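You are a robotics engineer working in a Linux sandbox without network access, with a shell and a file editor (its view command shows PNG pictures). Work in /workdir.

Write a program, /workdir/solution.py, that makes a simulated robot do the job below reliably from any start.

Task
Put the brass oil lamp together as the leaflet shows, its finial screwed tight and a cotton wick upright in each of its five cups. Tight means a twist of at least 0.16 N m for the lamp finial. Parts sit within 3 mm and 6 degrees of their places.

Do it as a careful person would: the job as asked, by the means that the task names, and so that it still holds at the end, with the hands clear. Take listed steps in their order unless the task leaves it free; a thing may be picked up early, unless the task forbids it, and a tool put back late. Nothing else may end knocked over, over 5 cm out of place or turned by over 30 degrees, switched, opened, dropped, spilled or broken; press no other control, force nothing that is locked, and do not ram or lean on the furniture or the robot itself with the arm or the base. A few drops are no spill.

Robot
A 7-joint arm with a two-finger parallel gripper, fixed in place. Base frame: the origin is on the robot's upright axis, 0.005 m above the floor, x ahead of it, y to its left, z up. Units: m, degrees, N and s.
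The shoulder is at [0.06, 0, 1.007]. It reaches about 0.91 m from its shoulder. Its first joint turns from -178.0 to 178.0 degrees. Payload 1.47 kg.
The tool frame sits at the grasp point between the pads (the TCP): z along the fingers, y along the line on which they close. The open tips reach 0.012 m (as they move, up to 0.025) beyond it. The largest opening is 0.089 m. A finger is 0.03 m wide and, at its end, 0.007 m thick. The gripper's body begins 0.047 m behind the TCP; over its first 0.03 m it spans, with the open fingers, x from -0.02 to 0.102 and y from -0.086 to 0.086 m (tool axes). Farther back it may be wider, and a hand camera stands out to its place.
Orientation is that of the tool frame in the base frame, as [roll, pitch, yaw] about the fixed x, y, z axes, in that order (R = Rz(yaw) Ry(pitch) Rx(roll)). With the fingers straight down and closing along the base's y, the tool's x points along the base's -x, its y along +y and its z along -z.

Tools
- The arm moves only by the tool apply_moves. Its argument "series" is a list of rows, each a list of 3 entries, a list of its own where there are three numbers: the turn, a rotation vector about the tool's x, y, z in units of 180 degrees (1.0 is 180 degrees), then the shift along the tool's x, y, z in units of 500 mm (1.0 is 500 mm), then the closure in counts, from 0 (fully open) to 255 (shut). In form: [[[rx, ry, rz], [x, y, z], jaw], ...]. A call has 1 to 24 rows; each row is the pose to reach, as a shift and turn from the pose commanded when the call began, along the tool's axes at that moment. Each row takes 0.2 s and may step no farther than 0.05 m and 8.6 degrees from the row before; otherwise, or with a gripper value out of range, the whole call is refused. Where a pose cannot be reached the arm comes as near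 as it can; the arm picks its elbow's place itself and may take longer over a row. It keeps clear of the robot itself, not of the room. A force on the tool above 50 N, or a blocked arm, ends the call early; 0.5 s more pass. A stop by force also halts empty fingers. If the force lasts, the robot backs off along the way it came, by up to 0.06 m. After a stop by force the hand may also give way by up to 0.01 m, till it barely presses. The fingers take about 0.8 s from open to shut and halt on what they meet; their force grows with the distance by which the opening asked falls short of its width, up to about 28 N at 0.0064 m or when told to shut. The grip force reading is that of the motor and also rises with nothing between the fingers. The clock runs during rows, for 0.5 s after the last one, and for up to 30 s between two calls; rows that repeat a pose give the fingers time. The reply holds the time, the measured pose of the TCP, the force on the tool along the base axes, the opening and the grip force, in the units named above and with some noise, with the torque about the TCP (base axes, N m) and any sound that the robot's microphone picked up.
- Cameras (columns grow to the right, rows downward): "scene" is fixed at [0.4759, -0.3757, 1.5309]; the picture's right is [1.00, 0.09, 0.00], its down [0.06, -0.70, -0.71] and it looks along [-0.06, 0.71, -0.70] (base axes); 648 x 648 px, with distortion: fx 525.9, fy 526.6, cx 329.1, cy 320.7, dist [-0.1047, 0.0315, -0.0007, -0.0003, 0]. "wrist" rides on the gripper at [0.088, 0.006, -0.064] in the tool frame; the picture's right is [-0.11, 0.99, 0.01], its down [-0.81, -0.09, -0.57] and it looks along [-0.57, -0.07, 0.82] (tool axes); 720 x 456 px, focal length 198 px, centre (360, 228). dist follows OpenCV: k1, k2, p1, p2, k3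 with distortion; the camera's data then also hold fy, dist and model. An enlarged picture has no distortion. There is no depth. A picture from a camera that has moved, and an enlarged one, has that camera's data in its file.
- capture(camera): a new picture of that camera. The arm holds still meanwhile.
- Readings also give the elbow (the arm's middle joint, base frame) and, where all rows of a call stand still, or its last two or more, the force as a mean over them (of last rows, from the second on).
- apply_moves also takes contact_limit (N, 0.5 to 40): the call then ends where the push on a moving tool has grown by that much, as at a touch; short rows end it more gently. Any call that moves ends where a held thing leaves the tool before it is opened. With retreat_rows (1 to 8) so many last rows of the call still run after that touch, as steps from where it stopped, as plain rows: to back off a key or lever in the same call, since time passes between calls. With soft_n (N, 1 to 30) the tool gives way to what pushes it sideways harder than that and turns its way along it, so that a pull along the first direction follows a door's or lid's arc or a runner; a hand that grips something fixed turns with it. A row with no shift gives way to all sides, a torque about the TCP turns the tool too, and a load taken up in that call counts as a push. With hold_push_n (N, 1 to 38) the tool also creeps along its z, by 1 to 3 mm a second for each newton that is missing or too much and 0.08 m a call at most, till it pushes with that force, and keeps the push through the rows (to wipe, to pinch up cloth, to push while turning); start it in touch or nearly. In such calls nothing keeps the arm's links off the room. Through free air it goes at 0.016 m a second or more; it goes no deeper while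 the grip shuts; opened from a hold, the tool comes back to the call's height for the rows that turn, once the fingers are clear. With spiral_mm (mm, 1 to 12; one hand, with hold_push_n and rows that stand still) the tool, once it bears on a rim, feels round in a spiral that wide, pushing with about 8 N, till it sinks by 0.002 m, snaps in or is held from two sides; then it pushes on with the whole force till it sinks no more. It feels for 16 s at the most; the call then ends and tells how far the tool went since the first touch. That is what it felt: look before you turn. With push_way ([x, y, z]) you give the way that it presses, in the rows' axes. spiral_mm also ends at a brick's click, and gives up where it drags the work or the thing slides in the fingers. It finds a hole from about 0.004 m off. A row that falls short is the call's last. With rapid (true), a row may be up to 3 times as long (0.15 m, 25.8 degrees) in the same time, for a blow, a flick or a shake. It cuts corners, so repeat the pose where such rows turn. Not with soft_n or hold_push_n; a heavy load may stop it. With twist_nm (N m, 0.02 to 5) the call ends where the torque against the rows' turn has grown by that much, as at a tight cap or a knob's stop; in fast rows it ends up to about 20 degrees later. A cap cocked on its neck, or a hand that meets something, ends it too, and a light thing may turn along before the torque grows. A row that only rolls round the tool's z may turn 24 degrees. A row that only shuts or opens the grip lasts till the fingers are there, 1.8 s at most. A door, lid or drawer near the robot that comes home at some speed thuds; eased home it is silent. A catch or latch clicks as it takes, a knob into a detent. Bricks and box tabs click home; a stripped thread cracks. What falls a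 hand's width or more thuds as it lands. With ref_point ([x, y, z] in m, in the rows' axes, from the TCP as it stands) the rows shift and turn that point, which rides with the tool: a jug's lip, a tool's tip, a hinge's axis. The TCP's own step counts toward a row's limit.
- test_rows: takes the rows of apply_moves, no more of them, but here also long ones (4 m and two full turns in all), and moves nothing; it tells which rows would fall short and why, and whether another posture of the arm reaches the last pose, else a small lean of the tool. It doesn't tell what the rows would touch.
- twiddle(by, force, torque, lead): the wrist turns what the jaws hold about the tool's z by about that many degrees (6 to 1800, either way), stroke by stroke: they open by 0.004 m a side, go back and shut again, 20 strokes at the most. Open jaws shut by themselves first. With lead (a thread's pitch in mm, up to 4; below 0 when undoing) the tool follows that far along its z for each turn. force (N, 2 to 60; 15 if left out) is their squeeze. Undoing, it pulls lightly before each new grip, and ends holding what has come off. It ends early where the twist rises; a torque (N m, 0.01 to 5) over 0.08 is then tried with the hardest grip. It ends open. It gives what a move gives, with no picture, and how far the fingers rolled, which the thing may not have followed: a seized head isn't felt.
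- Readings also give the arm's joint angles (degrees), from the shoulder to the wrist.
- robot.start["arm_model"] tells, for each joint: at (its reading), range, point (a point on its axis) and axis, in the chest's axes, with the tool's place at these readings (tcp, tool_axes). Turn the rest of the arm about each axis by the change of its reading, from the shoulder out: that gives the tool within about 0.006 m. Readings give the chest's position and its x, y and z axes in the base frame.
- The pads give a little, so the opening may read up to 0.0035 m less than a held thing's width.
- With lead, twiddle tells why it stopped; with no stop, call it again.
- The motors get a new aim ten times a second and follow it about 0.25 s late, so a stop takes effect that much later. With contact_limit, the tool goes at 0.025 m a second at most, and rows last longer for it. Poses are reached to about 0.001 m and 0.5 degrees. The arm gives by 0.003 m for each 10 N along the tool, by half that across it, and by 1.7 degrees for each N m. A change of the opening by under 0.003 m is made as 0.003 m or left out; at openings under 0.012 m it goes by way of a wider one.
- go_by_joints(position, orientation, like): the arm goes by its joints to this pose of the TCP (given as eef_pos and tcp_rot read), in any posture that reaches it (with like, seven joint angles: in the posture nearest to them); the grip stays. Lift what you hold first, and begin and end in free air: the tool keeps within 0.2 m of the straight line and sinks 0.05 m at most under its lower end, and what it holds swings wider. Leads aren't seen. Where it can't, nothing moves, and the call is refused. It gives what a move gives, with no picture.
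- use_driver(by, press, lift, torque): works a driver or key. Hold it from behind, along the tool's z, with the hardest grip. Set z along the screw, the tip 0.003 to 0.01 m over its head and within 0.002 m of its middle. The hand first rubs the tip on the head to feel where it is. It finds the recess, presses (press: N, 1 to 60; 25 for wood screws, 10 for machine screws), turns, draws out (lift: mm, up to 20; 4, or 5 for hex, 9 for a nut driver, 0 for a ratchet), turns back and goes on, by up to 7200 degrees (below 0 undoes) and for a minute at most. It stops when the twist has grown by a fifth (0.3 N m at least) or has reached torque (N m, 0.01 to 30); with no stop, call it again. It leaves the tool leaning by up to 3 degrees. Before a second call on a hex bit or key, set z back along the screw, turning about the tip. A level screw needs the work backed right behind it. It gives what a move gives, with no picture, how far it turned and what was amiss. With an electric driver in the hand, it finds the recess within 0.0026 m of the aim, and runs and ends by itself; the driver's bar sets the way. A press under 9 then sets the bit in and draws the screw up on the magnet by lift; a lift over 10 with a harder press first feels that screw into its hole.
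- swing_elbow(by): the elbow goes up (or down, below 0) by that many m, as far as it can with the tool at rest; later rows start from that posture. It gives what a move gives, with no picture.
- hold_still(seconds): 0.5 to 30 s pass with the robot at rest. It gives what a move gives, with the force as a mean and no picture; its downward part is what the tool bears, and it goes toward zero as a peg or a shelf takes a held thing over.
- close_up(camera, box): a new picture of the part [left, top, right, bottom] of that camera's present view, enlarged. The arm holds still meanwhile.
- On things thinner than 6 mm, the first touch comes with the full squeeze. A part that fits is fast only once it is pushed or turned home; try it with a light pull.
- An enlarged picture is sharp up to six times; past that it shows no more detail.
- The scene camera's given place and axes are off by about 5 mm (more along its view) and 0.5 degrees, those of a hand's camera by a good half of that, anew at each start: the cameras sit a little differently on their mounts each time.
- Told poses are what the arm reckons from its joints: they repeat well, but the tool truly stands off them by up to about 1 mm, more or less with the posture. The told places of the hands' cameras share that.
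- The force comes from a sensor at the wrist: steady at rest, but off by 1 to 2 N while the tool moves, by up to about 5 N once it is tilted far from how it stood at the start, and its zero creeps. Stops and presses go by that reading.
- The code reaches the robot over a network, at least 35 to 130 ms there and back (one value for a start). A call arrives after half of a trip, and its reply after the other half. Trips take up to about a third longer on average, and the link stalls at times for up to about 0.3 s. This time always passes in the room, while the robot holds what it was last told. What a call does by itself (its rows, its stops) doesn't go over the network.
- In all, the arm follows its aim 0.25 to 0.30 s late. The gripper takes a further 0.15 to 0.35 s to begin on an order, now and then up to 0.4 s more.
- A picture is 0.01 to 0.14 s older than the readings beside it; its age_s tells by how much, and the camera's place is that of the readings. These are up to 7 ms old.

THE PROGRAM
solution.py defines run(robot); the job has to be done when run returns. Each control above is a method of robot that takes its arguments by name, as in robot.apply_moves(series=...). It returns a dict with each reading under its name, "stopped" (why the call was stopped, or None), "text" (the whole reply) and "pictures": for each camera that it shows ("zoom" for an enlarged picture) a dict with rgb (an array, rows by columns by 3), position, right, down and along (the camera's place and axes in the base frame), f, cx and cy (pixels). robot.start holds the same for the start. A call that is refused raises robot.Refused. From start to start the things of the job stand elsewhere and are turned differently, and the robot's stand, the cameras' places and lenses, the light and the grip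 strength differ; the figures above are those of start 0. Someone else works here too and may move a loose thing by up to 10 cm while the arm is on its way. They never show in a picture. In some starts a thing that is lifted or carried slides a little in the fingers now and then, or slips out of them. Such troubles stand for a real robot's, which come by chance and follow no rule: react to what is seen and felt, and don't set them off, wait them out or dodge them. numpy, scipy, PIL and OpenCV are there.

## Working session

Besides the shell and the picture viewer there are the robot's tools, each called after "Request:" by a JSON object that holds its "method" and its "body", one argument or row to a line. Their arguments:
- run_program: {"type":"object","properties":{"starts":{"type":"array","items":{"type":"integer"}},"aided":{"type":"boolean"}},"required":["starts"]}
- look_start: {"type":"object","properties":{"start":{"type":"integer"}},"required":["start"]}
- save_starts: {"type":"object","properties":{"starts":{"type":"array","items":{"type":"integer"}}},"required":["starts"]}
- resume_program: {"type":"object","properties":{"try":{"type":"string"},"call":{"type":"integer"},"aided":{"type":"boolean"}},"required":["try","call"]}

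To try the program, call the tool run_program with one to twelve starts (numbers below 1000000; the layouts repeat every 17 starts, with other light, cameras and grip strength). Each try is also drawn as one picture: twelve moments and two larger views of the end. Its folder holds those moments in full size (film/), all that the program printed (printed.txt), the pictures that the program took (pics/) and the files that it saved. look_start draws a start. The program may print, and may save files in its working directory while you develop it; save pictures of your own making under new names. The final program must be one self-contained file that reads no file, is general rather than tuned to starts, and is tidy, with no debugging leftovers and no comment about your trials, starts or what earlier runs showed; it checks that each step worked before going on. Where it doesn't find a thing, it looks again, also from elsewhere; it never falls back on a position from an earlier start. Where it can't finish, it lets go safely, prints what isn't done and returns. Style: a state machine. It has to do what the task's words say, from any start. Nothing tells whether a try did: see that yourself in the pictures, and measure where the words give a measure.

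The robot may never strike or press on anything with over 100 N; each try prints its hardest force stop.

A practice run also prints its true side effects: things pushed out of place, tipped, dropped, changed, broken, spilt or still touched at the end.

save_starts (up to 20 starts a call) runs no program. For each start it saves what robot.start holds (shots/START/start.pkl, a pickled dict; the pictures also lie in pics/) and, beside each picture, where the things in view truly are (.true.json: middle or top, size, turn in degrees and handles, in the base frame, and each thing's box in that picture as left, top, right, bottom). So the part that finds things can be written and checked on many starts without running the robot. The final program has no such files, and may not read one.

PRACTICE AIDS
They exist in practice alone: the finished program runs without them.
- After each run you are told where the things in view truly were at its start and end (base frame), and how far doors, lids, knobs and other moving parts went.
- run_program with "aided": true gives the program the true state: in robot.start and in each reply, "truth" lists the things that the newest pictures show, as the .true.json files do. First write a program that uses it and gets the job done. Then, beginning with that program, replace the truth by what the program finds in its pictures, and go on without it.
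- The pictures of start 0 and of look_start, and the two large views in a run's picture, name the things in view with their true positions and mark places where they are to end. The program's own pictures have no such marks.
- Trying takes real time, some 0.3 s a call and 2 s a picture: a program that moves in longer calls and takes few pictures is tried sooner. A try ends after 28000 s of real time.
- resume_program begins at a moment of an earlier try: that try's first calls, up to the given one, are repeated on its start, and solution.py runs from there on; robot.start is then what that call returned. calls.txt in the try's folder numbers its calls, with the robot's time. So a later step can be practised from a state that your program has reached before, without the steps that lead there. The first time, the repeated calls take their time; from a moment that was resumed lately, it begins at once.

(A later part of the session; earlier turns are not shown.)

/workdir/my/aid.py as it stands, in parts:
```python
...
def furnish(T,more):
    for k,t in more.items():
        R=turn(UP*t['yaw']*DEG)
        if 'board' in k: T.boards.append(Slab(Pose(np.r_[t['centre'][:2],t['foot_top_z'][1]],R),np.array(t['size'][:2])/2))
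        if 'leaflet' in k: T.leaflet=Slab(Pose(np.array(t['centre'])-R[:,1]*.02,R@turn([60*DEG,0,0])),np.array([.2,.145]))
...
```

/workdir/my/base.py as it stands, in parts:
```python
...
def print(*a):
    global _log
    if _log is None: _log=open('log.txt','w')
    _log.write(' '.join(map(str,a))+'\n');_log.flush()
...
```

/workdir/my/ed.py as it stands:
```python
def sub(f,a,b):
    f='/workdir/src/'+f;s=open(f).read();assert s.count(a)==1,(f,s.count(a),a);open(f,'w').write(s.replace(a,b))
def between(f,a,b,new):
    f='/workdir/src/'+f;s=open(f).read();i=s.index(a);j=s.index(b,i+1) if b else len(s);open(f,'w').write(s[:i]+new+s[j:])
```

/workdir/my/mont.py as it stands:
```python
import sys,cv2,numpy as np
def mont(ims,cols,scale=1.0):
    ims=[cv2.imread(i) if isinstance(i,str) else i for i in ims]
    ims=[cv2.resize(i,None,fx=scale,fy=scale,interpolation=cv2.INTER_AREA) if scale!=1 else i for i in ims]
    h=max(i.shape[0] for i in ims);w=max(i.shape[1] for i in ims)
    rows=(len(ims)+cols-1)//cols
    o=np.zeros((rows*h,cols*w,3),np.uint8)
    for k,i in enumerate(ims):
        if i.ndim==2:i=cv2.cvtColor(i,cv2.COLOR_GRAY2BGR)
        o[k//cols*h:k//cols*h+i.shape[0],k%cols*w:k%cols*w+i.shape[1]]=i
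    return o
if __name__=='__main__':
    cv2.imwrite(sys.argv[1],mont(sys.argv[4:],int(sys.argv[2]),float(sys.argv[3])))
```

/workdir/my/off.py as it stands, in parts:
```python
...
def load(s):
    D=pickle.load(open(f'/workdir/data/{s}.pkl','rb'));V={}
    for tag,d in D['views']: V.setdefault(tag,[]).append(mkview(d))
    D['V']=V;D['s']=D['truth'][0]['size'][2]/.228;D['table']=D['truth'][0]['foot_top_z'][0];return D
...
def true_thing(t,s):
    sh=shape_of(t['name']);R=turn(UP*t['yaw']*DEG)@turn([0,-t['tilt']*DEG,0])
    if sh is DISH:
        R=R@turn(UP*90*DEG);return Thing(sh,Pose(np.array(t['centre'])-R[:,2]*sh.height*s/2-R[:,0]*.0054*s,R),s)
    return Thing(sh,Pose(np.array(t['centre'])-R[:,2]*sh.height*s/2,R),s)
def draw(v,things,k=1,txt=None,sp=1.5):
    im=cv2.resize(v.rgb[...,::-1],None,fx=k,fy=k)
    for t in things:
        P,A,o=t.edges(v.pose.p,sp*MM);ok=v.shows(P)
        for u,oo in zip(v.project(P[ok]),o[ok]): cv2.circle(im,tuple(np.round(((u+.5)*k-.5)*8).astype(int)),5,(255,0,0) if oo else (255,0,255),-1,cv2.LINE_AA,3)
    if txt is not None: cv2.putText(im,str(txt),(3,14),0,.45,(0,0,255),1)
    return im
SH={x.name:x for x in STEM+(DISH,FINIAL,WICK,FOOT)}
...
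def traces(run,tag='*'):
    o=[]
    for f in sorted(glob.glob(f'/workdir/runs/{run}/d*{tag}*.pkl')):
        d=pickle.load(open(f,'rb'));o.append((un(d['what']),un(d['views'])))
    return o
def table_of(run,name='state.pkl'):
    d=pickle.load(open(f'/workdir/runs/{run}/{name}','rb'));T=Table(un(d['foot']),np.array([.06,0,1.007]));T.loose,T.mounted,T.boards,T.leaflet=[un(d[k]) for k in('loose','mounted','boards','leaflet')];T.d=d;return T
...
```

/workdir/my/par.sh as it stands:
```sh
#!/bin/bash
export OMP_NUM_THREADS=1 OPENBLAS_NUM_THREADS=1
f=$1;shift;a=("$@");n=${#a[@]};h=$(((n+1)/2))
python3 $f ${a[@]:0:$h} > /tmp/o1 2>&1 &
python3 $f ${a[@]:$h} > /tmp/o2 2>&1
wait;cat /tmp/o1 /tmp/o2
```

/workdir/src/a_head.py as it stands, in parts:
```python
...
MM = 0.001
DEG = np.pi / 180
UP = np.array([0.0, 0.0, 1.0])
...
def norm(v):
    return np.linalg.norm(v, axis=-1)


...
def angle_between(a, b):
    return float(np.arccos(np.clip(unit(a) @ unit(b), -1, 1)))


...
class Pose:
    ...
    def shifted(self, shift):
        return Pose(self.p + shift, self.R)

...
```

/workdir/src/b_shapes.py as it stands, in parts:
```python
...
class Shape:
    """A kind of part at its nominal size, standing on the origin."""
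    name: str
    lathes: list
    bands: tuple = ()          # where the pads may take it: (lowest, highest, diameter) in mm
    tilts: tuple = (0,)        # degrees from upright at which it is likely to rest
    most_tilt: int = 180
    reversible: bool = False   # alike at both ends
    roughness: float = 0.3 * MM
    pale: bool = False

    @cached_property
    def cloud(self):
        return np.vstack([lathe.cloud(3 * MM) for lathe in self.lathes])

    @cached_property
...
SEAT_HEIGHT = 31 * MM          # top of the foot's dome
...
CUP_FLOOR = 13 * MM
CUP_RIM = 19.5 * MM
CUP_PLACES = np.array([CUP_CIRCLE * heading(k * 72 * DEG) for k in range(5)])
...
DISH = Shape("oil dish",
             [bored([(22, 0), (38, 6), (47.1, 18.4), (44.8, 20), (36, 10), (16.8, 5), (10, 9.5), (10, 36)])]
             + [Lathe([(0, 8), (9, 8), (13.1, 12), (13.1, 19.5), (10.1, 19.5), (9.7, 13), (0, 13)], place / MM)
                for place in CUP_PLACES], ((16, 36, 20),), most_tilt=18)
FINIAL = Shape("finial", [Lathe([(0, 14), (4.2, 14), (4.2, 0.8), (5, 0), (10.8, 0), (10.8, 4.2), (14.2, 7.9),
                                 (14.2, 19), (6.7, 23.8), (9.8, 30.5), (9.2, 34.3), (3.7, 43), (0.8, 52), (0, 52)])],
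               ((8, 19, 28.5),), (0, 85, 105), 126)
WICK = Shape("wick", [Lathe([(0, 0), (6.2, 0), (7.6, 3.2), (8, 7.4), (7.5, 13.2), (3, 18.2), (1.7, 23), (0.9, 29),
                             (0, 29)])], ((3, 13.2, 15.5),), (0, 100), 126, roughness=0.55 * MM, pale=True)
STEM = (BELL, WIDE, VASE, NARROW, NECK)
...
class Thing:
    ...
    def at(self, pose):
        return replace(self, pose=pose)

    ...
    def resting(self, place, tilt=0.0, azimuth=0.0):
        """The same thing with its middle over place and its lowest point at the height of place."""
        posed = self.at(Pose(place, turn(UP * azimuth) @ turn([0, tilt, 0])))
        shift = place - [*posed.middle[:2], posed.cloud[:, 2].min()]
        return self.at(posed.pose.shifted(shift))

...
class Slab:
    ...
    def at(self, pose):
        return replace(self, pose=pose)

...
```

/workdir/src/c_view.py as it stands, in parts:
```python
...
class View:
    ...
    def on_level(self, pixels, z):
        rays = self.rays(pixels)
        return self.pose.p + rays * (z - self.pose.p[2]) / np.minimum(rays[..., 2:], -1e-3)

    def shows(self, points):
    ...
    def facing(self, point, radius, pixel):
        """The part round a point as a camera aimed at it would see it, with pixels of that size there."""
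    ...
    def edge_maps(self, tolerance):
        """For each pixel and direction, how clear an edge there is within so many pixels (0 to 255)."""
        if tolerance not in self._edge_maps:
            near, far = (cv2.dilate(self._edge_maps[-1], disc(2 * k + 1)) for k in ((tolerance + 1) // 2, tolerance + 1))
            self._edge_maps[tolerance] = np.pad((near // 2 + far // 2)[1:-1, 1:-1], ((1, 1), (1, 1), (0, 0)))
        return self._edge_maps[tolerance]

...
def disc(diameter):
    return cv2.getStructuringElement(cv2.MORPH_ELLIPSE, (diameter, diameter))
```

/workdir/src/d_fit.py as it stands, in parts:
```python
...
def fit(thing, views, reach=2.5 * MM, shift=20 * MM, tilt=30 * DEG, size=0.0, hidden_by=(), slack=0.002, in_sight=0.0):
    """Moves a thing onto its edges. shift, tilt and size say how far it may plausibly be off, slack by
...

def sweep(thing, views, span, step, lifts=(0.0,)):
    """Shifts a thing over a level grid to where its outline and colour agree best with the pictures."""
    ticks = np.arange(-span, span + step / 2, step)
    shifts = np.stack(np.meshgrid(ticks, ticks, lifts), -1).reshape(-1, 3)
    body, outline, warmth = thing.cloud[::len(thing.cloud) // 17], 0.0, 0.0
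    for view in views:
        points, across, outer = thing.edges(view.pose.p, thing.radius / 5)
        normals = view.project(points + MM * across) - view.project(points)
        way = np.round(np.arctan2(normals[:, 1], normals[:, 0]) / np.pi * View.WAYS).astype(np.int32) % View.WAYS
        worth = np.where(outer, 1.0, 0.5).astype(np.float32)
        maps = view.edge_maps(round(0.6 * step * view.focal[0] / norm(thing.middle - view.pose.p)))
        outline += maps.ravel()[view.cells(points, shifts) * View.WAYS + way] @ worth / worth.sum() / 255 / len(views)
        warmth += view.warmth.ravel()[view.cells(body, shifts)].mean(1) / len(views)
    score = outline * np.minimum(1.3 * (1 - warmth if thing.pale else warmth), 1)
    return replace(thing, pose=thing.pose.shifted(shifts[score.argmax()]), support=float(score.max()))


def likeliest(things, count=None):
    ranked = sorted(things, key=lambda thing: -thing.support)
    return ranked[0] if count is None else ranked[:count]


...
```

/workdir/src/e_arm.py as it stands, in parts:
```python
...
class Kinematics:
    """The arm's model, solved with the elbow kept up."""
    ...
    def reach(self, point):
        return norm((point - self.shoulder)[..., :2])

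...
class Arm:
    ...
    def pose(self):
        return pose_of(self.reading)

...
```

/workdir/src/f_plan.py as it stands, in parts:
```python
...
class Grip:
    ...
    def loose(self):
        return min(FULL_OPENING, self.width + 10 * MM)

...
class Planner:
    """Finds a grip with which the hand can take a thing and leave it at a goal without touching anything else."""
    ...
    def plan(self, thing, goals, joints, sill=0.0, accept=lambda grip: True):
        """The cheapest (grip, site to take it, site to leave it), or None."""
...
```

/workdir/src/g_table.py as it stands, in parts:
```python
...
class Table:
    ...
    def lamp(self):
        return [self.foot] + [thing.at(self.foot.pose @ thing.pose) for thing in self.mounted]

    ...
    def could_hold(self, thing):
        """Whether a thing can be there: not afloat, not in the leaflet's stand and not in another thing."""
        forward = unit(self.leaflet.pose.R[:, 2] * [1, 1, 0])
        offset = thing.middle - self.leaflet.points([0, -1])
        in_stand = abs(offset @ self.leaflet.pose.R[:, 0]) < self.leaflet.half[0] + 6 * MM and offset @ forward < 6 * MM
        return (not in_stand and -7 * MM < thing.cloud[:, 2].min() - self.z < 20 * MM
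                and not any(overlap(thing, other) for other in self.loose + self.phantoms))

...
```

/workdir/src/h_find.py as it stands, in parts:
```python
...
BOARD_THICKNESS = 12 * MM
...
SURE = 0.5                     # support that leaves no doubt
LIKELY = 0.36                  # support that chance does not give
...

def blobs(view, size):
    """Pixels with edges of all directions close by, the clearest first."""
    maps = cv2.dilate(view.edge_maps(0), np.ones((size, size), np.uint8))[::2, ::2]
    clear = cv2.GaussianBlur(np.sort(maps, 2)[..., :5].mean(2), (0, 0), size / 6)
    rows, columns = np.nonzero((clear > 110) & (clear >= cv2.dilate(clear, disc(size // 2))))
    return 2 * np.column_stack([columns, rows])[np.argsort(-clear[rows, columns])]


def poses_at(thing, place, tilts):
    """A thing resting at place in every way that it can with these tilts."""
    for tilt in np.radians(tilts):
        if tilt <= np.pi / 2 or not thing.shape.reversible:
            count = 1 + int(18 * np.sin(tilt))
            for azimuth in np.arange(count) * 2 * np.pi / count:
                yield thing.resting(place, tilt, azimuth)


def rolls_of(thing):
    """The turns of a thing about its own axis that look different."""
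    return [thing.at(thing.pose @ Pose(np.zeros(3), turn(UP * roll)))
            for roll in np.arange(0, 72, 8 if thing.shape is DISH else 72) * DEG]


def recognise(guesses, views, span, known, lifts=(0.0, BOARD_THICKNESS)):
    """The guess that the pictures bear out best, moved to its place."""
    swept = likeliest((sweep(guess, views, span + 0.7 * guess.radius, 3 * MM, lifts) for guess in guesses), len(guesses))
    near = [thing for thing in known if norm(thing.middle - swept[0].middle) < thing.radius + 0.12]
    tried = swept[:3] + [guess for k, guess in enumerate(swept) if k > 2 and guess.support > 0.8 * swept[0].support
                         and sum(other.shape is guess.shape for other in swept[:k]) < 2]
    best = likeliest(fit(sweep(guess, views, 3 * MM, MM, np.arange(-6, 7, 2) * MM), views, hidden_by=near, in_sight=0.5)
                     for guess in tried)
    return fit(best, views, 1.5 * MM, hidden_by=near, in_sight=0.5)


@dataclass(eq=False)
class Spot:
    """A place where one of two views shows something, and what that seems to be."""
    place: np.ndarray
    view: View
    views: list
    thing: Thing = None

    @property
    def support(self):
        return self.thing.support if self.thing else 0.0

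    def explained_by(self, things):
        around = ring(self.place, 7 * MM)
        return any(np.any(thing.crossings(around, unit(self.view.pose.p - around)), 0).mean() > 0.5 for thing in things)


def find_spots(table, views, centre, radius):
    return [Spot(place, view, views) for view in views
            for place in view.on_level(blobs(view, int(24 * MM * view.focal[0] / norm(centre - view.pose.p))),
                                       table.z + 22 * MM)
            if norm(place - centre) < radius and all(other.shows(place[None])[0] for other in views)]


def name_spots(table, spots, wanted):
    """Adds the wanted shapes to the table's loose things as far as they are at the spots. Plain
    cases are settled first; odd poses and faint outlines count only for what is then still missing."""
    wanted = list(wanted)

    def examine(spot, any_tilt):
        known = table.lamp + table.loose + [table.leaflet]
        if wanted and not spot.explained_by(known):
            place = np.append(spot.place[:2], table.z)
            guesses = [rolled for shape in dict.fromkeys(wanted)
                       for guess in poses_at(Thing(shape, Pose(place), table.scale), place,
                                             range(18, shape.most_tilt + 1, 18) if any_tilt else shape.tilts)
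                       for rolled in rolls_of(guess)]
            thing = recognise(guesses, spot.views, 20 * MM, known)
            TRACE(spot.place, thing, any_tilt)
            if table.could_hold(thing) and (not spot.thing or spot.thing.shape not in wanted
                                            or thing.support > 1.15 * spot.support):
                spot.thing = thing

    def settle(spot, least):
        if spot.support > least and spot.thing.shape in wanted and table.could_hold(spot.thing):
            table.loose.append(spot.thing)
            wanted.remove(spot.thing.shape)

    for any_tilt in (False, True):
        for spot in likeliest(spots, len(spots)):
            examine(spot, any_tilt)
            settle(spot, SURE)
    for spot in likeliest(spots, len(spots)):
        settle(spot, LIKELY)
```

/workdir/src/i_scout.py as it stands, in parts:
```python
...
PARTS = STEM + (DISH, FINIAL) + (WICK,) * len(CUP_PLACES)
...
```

View /workdir/my/a.png

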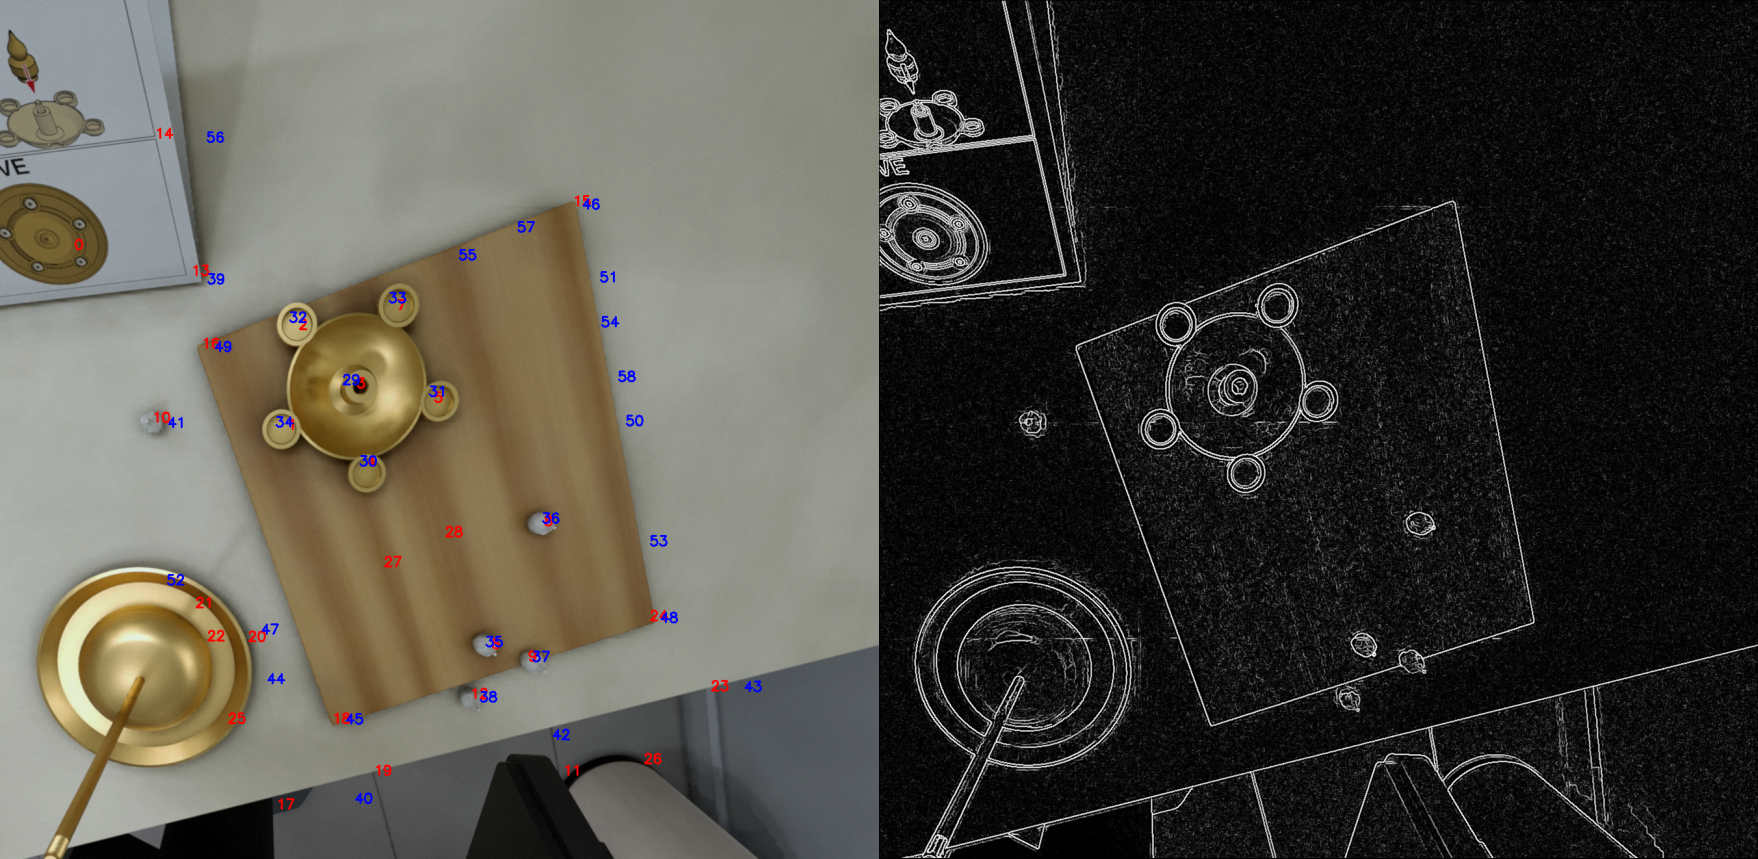

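```bash
cd /workdir && python3 - <<'E'
exec(open('my/ed.py').read())
between('h_find.py','def blobs(','def poses_at','''def blobs(view, size):
    """Pixels with edges of all directions close by, and how clear the faintest of these are."""
    maps = cv2.dilate(view.edge_maps(0), np.ones((size, size), np.uint8))[::2, ::2]
    clarity = cv2.GaussianBlur(np.sort(maps, 2)[..., :3].mean(2) / 255, (0, 0), size / 6)
    rows, columns = np.nonzero((clarity > 0.45) & (clarity >= cv2.dilate(clarity, disc(size // 2))))
    return zip(2 * np.column_stack([columns, rows]), clarity[rows, columns])


''')
between('h_find.py','def find_spots(','def name_spots','''def find_spots(table, views, centre, radius):
    spots = [Spot(view.on_level(pixel, table.z + 22 * MM), clarity, view, views) for view in views
             for pixel, clarity in blobs(view, int(24 * MM * view.focal[0] / norm(centre - view.pose.p)))]
    return [spot for spot in spots
            if norm(spot.place - centre) < radius and all(view.shows(spot.place[None])[0] for view in views)]


''')
sub('h_find.py','    place: np.ndarray\n','    place: np.ndarray\n    clarity: float\n')
between('h_find.py','    for any_tilt in (False, True):','    for spot in likeliest(spots, len(spots)):\n        settle','''    spots = sorted(spots, key=lambda spot: -spot.clarity)
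    for any_tilt in (False, True):
        for spot in spots:
            if not any_tilt or spot.clarity > 0.62 or spot.support > LIKELY:
                examine(spot, any_tilt)
                settle(spot, SURE)
''')
sub('h_find.py','spot.views, 20 * MM, known','spot.views, 14 * MM, known')
sub('h_find.py','TRACE(spot.place, thing, any_tilt)','TRACE(spot, thing, any_tilt)')
E
cat > my/t8.py <<'E'
exec(open('my/off.py').read())
G=pickle.load(open('data/gt.pkl','rb'));TR=[]
def TRACE(*a): TR.append(a)
for r in sys.argv[1:]:
    r=os.path.basename(r);s=int(r.split('start')[1])%17;T=table_of(r);T.loose=[];T.mounted=[];t=time.time();TR.clear()
    GT=[Thing(SH[n],Pose(p,R),T.scale) for n,p,R in G[s]]
    sp=[x for (c,rad),V in traces(r,'pano')[:2] for x in find_spots(T,V,c,rad)];name_spots(T,sp,PARTS)
    cl=[max([x.clarity for x in sp if norm((x.place-g.middle)[:2])<g.extent+.005],default=0) for g in GT]
    fl=[x.clarity for x in sp if not x.explained_by(GT+T.lamp+[T.leaflet])]
    print(r,'t',round(time.time()-t,1),len(sp),len(TR),'clar',np.sort(cl)[:2],np.sort(fl)[-3:],'sup',np.array([u.support for u in T.loose]),'rej',np.sort([u.support for p,u,a in TR if not any(norm(u.middle-g.middle)<.008 for g in GT)])[-3:])
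    for g in GT:
        c=[u for u in T.loose if u.shape is g.shape and norm(u.middle-g.middle)<.005]
        if not c: print('   MISS',g.shape.name,round(g.tilt/DEG),[(u.shape.name,round(u.support,2),round(u.tilt/DEG)) for p,u,a in TR if norm(p.place-g.middle)<.04]);continue
        a=angle_between(c[0].axis,g.axis)/DEG
        if min(a,180-a if g.shape.reversible else 999)>8: print('   TILT',g.shape.name,round(g.tilt/DEG),round(c[0].tilt/DEG),round(a),round(c[0].support,2))
    for u in T.loose:
        if not any(u.shape is g.shape and norm(u.middle-g.middle)<.005 for g in GT): print('   FALSE',u.shape.name,u.support,u.middle*1000,u.tilt/DEG)
    sys.stdout.flush()
E
my/par.sh my/t8.py runs/025_start{20,22,24,25,26,31,32,36}
```

```text
025_start20 t 11.4 113 62 clar [0.9  0.92] [0.93 0.95 0.95] sup [0.59 0.71 0.76 0.89 0.87 0.79 0.84 0.7  0.82 0.51 0.52 0.78] rej [0.31 0.32 0.35]
   MISS vase 107 [('wick', 0.31, 109), ('wick', 0.35, 98), ('wick', 0.23, 104), ('vase', 0.78, 106)]
   FALSE vase 0.7770723858290932 [333.26 678.26 767.56] 106.3782117294625
025_start22 t 10.0 96 54 clar [0.95 0.95] [0.96 0.96 0.97] sup [0.7  0.71 0.81 0.89 0.77 0.82 0.88 0.82 0.85 0.78 0.79 0.84] rej [0.25 0.33 0.33]
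025_start24 t 17.8 79 74 clar [0.9  0.93] [0.94 0.94 0.95] sup [0.51 0.71 0.76 0.8  0.84 0.82 0.78 0.77 0.65 0.68 0.84 0.42] rej [0.42 0.42 0.43]
025_start25 t 55.0 88 106 clar [0.9  0.92] [0.95 0.95 0.96] sup [0.6  0.81 0.84 0.74 0.75 0.82 0.84 0.67 0.8  0.71 0.47 0.45] rej [0.41 0.42 0.44]
025_start26 t 22.7 113 103 clar [0.95 0.97] [0.97 0.97 0.98] sup [0.64 0.7  0.75 0.85 0.85 0.81 0.81 0.77 0.56 0.82 0.79 0.37] rej [0.48 0.54 0.55]
   MISS wick 0 [('wick', 0.85, 1), ('wick', 0.88, 1), ('wick', 0.84, 0), ('wick', 0.88, 1)]
   FALSE wick 0.3720004392964191 [ 82.48 468.56 754.07] 84.96349177713435
025_start31 t 6.4 96 14 clar [0.96 0.96] [0.95 0.97 0.97] sup [0.63 0.72 0.8  0.77 0.84 0.89 0.86 0.84 0.87 0.83 0.88 0.59] rej [0.28 0.39]
025_start32 t 156.9 104 112 clar [0.91 0.95] [0.95 0.95 0.95] sup [0.69 0.78 0.78 0.72 0.8  0.86 0.82 0.84 0.85 0.83 0.47 0.43] rej [0.45 0.54 0.54]
025_start36 t 62.9 124 129 clar [0.94 0.95] [0.97 0.97 0.98] sup [0.53 0.77 0.8  0.68 0.83 0.83 0.84 0.87 0.77 0.69 0.65 0.47] rej [0.59 0.59 0.61]
   MISS oil dish 0 [('oil dish', 0.43, 0), ('oil dish', 0.43, 0), ('oil dish', 0.44, 4)]
   TILT wick 0 9 9 0.47
   FALSE oil dish 0.6458296136968183 [ 529.83 -179.79  776.18] 0.9259591572136902
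```

```bash
cd /workdir && python3 - <<'E'
exec(open('my/ed.py').read())
sub('h_find.py','(clarity > 0.45)','(clarity > 0.7)')
sub('h_find.py','spot.clarity > 0.62','spot.clarity > 0.85')
E
cat > my/v1.py <<'E'
exec(open('my/off.py').read())
G=pickle.load(open('data/gt.pkl','rb'));ims=[]
for r in ('025_start24','025_start25','025_start26','025_start32'):
    s=int(r.split('start')[1])%17;T=table_of(r);GT=[Thing(SH[n],Pose(p,R),T.scale) for n,p,R in G[s]];done=[]
    for x in [x for (c,rad),V in traces(r,'pano')[:2] for x in find_spots(T,V,c,rad)]:
        kn=[g for g in GT if g.shape is not WICK]+T.lamp+[T.leaflet]
        if x.explained_by(kn+done): continue
        pl=np.r_[x.place[:2],T.z];u=recognise(list(poses_at(Thing(WICK,Pose(pl),T.scale),pl,(0,100))),x.views,.014,kn);done.append(u)
        if .36<u.support<.7 or (u.support>.7 and not T.could_hold(u)):
            tr=min(norm(g.middle-u.middle) for g in GT)
            for v in x.views: ims.append(draw(v.facing(u.middle,.025,.00026),[u],1,f'{r[-2:]} {u.support:.2f} t{u.tilt/DEG:.0f} d{tr*1000:.0f} {int(T.could_hold(u))}',3))
cv2.imwrite('my/a.png',mont(ims,10))
E
python3 my/v1.py
```

```text
(no output)
```

View /workdir/my/a.png

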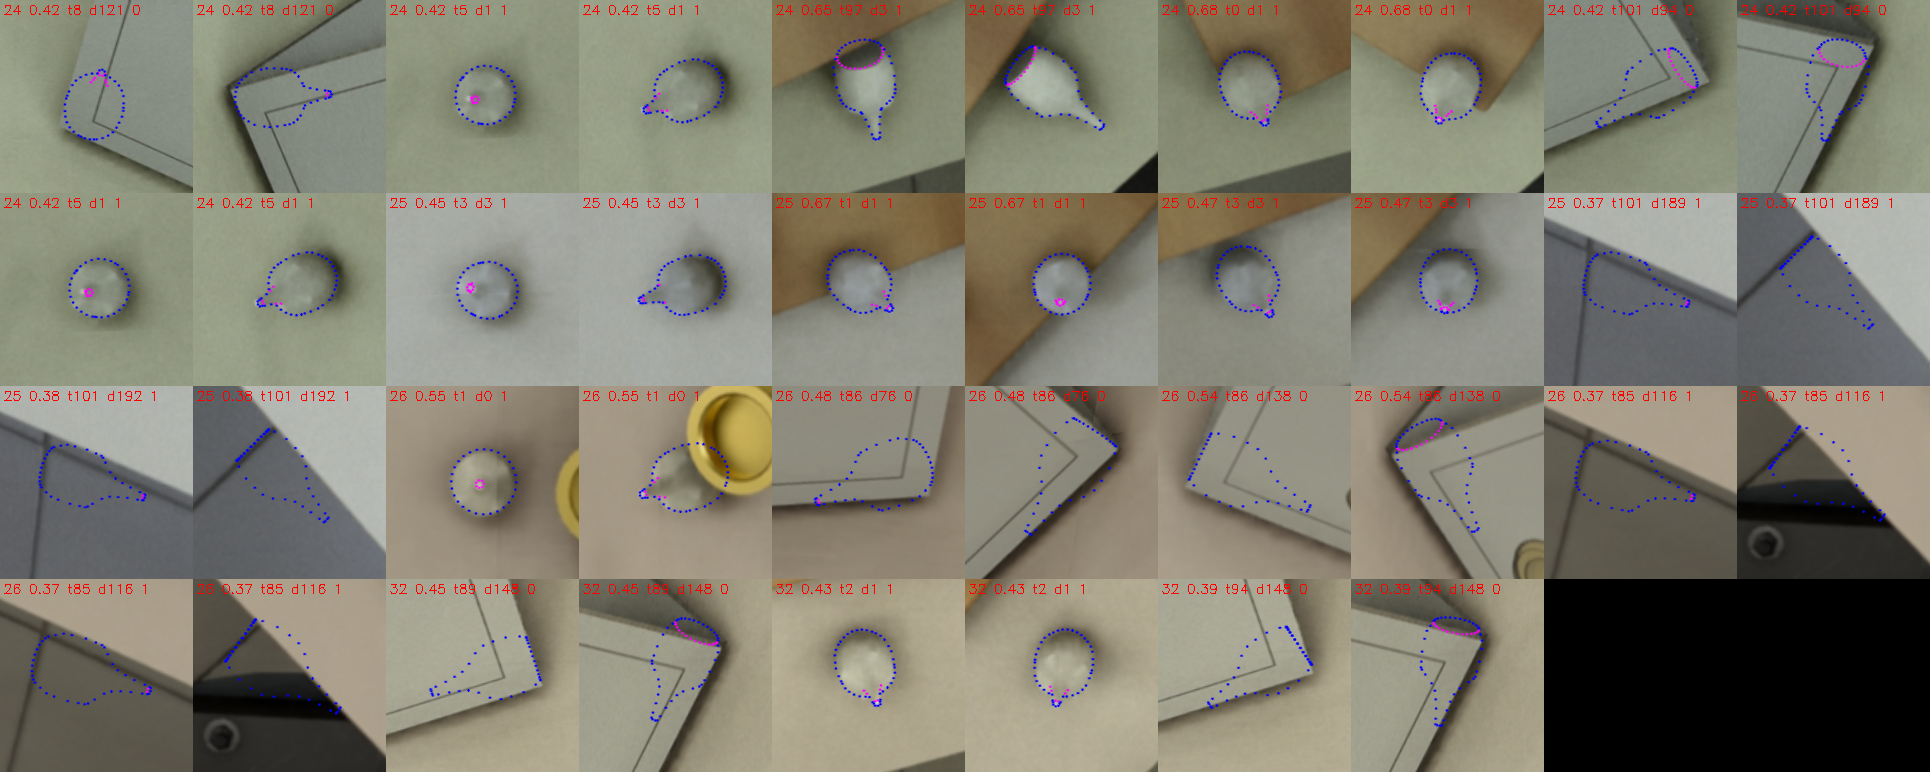

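```bash
cd /workdir && python3 - <<'E'
exec(open('my/ed.py').read())
sub('d_fit.py','lifts=(0.0,)):\n    """Shifts a thing over a level grid to where its outline and colour agree best with the pictures."""','lifts=(0.0,), apart_from=()):\n    """Shifts a thing over a level grid to where its outline and colour agree best with the pictures."""')
sub('d_fit.py','    return replace(thing, pose=thing.pose.shifted(shifts[score','''    for other in apart_from:
        score *= norm((thing.middle + shifts - other.middle)[:, :2]) > 11 * MM
    return replace(thing, pose=thing.pose.shifted(shifts[score''')
between('h_find.py','def recognise','@dataclass(eq=False)\nclass Spot','''def recognise(guesses, views, span, known, lifts=(0.0, BOARD_THICKNESS)):
    """The guess that the pictures bear out best, moved to its place."""
    near = [thing for thing in known if norm(thing.middle - guesses[0].middle) < thing.radius + 0.17]
    swept = likeliest((sweep(guess, views, span + 0.7 * guess.radius, 3 * MM, lifts, near) for guess in guesses), 99)
    tried = swept[:3] + [guess for k, guess in enumerate(swept) if k > 2 and guess.support > 0.8 * swept[0].support
                         and sum(other.shape is guess.shape for other in swept[:k]) < 2]
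    best = likeliest(fit(sweep(guess, views, 3 * MM, MM, np.arange(-6, 7, 2) * MM), views, hidden_by=near, in_sight=0.5)
                     for guess in tried)
    best = fit(best, views, 1.5 * MM, hidden_by=near, in_sight=0.5)
    easily_mimicked = best.pale and best.tilt > 30 * DEG
    return replace(best, support=best.support * (0.8 if easily_mimicked else 1.0))


''')
between('h_find.py','        if wanted and not spot.explained_by','            thing = recognise','''        place = np.append(spot.place[:2], table.z)
        guesses = [] if spot.explained_by(known) else [
            guess for shape in dict.fromkeys(wanted)
            for guess in poses_at(Thing(shape, Pose(place), table.scale), place, shape.odd_tilts if odd else shape.tilts)]
        if guesses:
''')
s=open('src/h_find.py').read().replace('any_tilt','odd');open('src/h_find.py','w').write(s)
sub('h_find.py','                yield thing.resting(place, tilt, azimuth)','                yield from rolls_of(thing.resting(place, tilt, azimuth))')
sub('b_shapes.py','    most_tilt: int = 180\n','    odd_tilts: tuple = tuple(range(18, 181, 18))\n')
sub('b_shapes.py','most_tilt=18)','odd_tilts=(15,))')
sub('b_shapes.py','(0, 85, 105), 126)','(0, 85, 105), (20, 40, 55, 70, 125))')
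sub('b_shapes.py','(0, 100), 126, rough','(0, 100), (), rough')
E
my/par.sh my/t8.py runs/025_start{20,22,24,25,26,31,32}
cat > my/t3.py <<'E'
exec(open('my/off.py').read());exec(open('my/aid.py').read())
G=pickle.load(open('data/gt.pkl','rb'))
def lean_of(g): a=g.held.axis;return round(np.degrees(np.arctan2(a[0],-a[2])))
def show(s,u,r,t):
    if r is None: print(f'{u.shape.name[:4]}({u.tilt/DEG:.0f},r{K.reach(u.middle):.2f}):NONE',end=' ');return
    g,a,b=r;print(f'{u.shape.name[:4]}'+(f'({u.tilt/DEG:.0f})' if u.tilt>.1 else '')+f':{lean_of(g)}/{g.cost:.1f},{a.cost:.1f},{b.cost:.1f}',end=' ')
def setup(s):
    D=pickle.load(open(f'data/{s}.pkl','rb'));S=pickle.load(open(f'shots/{s}/start.pkl','rb'));K=Kinematics(S);sc=D['truth'][0]['size'][2]/.228
    T=Table(true_thing(D['truth'][0],sc),K.shoulder);furnish(T,D['more'])
    T.loose=[Thing(SH[n],Pose(p,R),sc) for n,p,R in G[s]];return K,T,Planner(K,T),sc
for s in map(int,sys.argv[1:]):
    K,T,P,sc=setup(s);h=SEAT_HEIGHT*sc;print(s,end=' ')
    for sh in STEM+(DISH,FINIAL):
        u=[x for x in T.loose if x.shape is sh][0];goal=u.at(T.foot.pose.shifted(UP*h))
        t=time.time();show(s,u,P.plan(u,[goal],np.zeros(7),-.02 if sh is FINIAL else 0),t)
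        T.loose.remove(u);T.mounted.append(u.at(Pose(UP*h)));h+=u.height
    dish=T.lamp[-2]
    for u in T.loose:
        r=P.plan(u,[u.at(dish.pose.shifted((c+UP*CUP_FLOOR)*sc+UP*.002)) for c in CUP_PLACES],np.zeros(7),(CUP_RIM-CUP_FLOOR)*sc-.0025)
        if r is None or u.tilt>.1: show(s,u,r,t)
    print(flush=True)
E
my/par.sh my/t3.py $(seq 0 16)
```

```text
025_start20 t 8.8 79 33 clar [0.9  0.92] [0.93 0.95 0.95] sup [0.59 0.71 0.76 0.89 0.87 0.79 0.84 0.7  0.82 0.51 0.52 0.78] rej [0.25 0.25 0.28]
   MISS vase 107 [('wick', 0.25, 109), ('wick', 0.28, 98), ('wick', 0.19, 104), ('vase', 0.78, 106)]
   FALSE vase 0.7770723858290932 [333.26 678.26 767.56] 106.3782117294625
025_start22 t 8.8 77 42 clar [0.95 0.95] [0.96 0.96 0.97] sup [0.7  0.71 0.81 0.89 0.77 0.82 0.88 0.82 0.85 0.78 0.79 0.84] rej [0.2  0.26 0.26]
025_start24 t 7.8 55 29 clar [0.9  0.93] [0.94 0.94 0.95] sup [0.51 0.71 0.76 0.8  0.84 0.82 0.78 0.77 0.52 0.68 0.84 0.42] rej [0.28 0.34 0.42]
025_start25 t 27.8 59 43 clar [0.9  0.92] [0.95 0.95 0.96] sup [0.6  0.81 0.84 0.74 0.75 0.82 0.84 0.67 0.8  0.71 0.47 0.45] rej [0.25 0.3  0.3 ]
025_start26 t 6.1 81 18 clar [0.95 0.97] [0.97 0.97 0.98] sup [0.64 0.7  0.75 0.85 0.85 0.81 0.81 0.84 0.77 0.56 0.82 0.79] rej [0.09 0.09 0.09]
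025_start31 t 6.1 74 14 clar [0.96 0.96] [0.95 0.97 0.97] sup [0.63 0.72 0.8  0.77 0.84 0.89 0.86 0.84 0.87 0.83 0.88 0.59] rej [0.23 0.31]
025_start32 t 80.1 77 68 clar [0.91 0.95] [0.95 0.95 0.95] sup [0.69 0.78 0.78 0.72 0.8  0.86 0.82 0.84 0.85 0.83 0.47 0.43] rej [0.25 0.31 0.36]
0 bell:-40/2.2,1.4,1.3 wide:-50/1.6,0.6,0.9 vase:-40/1.6,0.6,1.2 narr:-40/1.5,0.8,1.2 neck:-40/1.1,0.6,1.3 oil :20/0.9,0.5,1.1 fini(76):40/1.1,1.6,1.4 
1 bell:-40/2.2,0.9,1.3 wide:-50/1.6,0.8,0.9 vase:-50/1.7,0.8,0.9 narr:-40/1.6,0.5,1.3 neck:-40/1.1,0.5,1.3 oil :0/0.9,0.5,1.0 fini(90):80/1.4,0.6,1.6 
2 bell:-40/2.4,0.8,1.2 wide:-50/1.8,0.9,0.9 vase:-60/1.7,0.6,1.2 narr:-40/1.7,1.0,1.3 neck:-40/1.1,0.6,1.3 oil :0/0.9,0.5,1.1 fini(92):-30/1.3,1.0,1.3 wick(100,r0.27):NONE 
3 bell:-40/2.4,0.7,1.2 wide:-40/1.7,0.5,1.2 vase(107,r0.73):NONE narr:-40/1.7,1.0,1.4 neck:-40/1.1,0.6,1.2 oil :0/0.9,0.5,1.0 fini(90):80/1.6,0.5,1.7 
4 bell:-40/2.4,0.9,1.2 wide:-50/1.7,0.7,0.9 vase:-50/1.6,0.6,1.2 narr:-40/1.7,0.6,1.3 neck:-50/1.1,0.6,1.1 oil :0/0.9,0.6,1.0 fini(90):70/1.9,2.7,2.0 wick(90,r0.21):NONE 
5 bell:-40/2.3,0.9,1.3 wide:-50/1.6,1.1,1.0 vase:-60/1.7,0.7,1.3 narr(48):-50/2.1,0.5,1.0 neck:-40/1.1,0.6,1.3 oil :0/0.9,0.5,1.0 fini(108,r0.71):NONE 
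6 bell:-40/2.2,1.1,1.3 wide:-40/1.5,1.0,1.3 vase:-50/1.5,0.6,1.2 narr:-40/1.5,0.6,1.3 neck:-50/1.1,0.7,1.1 oil :20/0.9,0.5,1.2 fini(108):-50/1.2,1.5,1.7 
7 bell(15):-50/2.4,1.5,0.9 wide:-50/1.7,0.7,0.9 vase:-50/1.5,0.6,1.2 narr:-40/1.7,0.7,1.3 neck:-40/1.1,0.5,1.2 oil :0/0.9,0.5,1.1 fini(90):50/1.3,0.6,1.8 wick(96,r0.42):NONE 
8 bell:-40/2.4,0.9,1.1 wide:-50/1.8,0.7,0.8 vase:-50/1.8,0.6,1.0 narr:-40/1.7,0.9,1.3 neck:-40/1.1,0.6,1.2 oil :0/0.9,0.5,1.1 fini(90):50/1.4,0.6,2.0 
9 bell:-50/2.2,1.4,0.9 wide:60/1.6,0.9,1.7 vase:-40/1.6,0.6,1.2 narr:-40/1.5,1.1,1.3 neck:-50/1.1,0.6,1.0 oil :0/0.9,0.5,1.0 fini(89):100/1.5,0.5,2.3 
10 bell:-50/2.2,1.1,0.9 wide:-50/1.6,0.7,0.9 vase:-50/1.6,0.6,1.2 narr:-40/1.6,0.9,1.3 neck:-40/1.0,0.5,1.2 oil :-30/1.0,0.5,1.0 fini(90):70/1.7,0.5,2.1 
11 bell:-50/2.4,0.6,0.8 wide(24):-50/1.7,1.0,0.9 vase:-50/1.5,0.6,1.2 narr:-50/1.7,0.6,1.0 neck:-40/1.1,0.7,1.2 oil :10/0.9,0.5,1.3 fini(90,r0.30):NONE 
12 bell:-40/2.2,1.1,1.2 wide:-50/1.6,0.9,0.9 vase:-50/1.7,0.6,1.2 narr:40/1.5,2.0,2.2 neck:-50/1.1,0.7,1.0 oil :0/0.9,0.5,1.0 fini(91):50/1.2,0.6,1.8 
13 bell(18):-50/2.2,0.9,0.9 wide:-50/1.6,1.0,0.9 vase:-40/1.7,0.5,1.2 narr:-40/1.6,0.8,1.4 neck:40/1.1,1.5,1.4 oil :10/0.9,0.5,1.2 fini(90,r0.79):NONE 
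14 bell:-40/2.2,0.7,1.2 wide(15):-50/1.6,1.0,0.8 vase:-50/1.6,0.6,1.2 narr:-50/1.6,0.6,1.0 neck:-50/1.1,0.8,1.0 oil :0/0.9,0.5,1.1 fini(108,r0.67):NONE 
15 bell:-40/2.4,0.8,1.2 wide(14):-50/1.7,0.9,0.8 vase:-50/1.5,0.7,1.2 narr:-50/1.7,0.7,1.0 neck:-40/1.1,0.5,1.2 oil :0/0.9,0.5,1.1 fini(79):40/1.2,1.1,1.6 
16 bell:-40/2.4,0.7,1.1 wide:-40/1.7,1.0,1.3 vase:-50/1.8,0.7,1.0 narr:-50/1.8,0.6,1.0 neck:-30/1.0,0.5,1.3 oil :20/1.0,0.5,1.3 fini(69):30/1.3,1.8,1.1 
```

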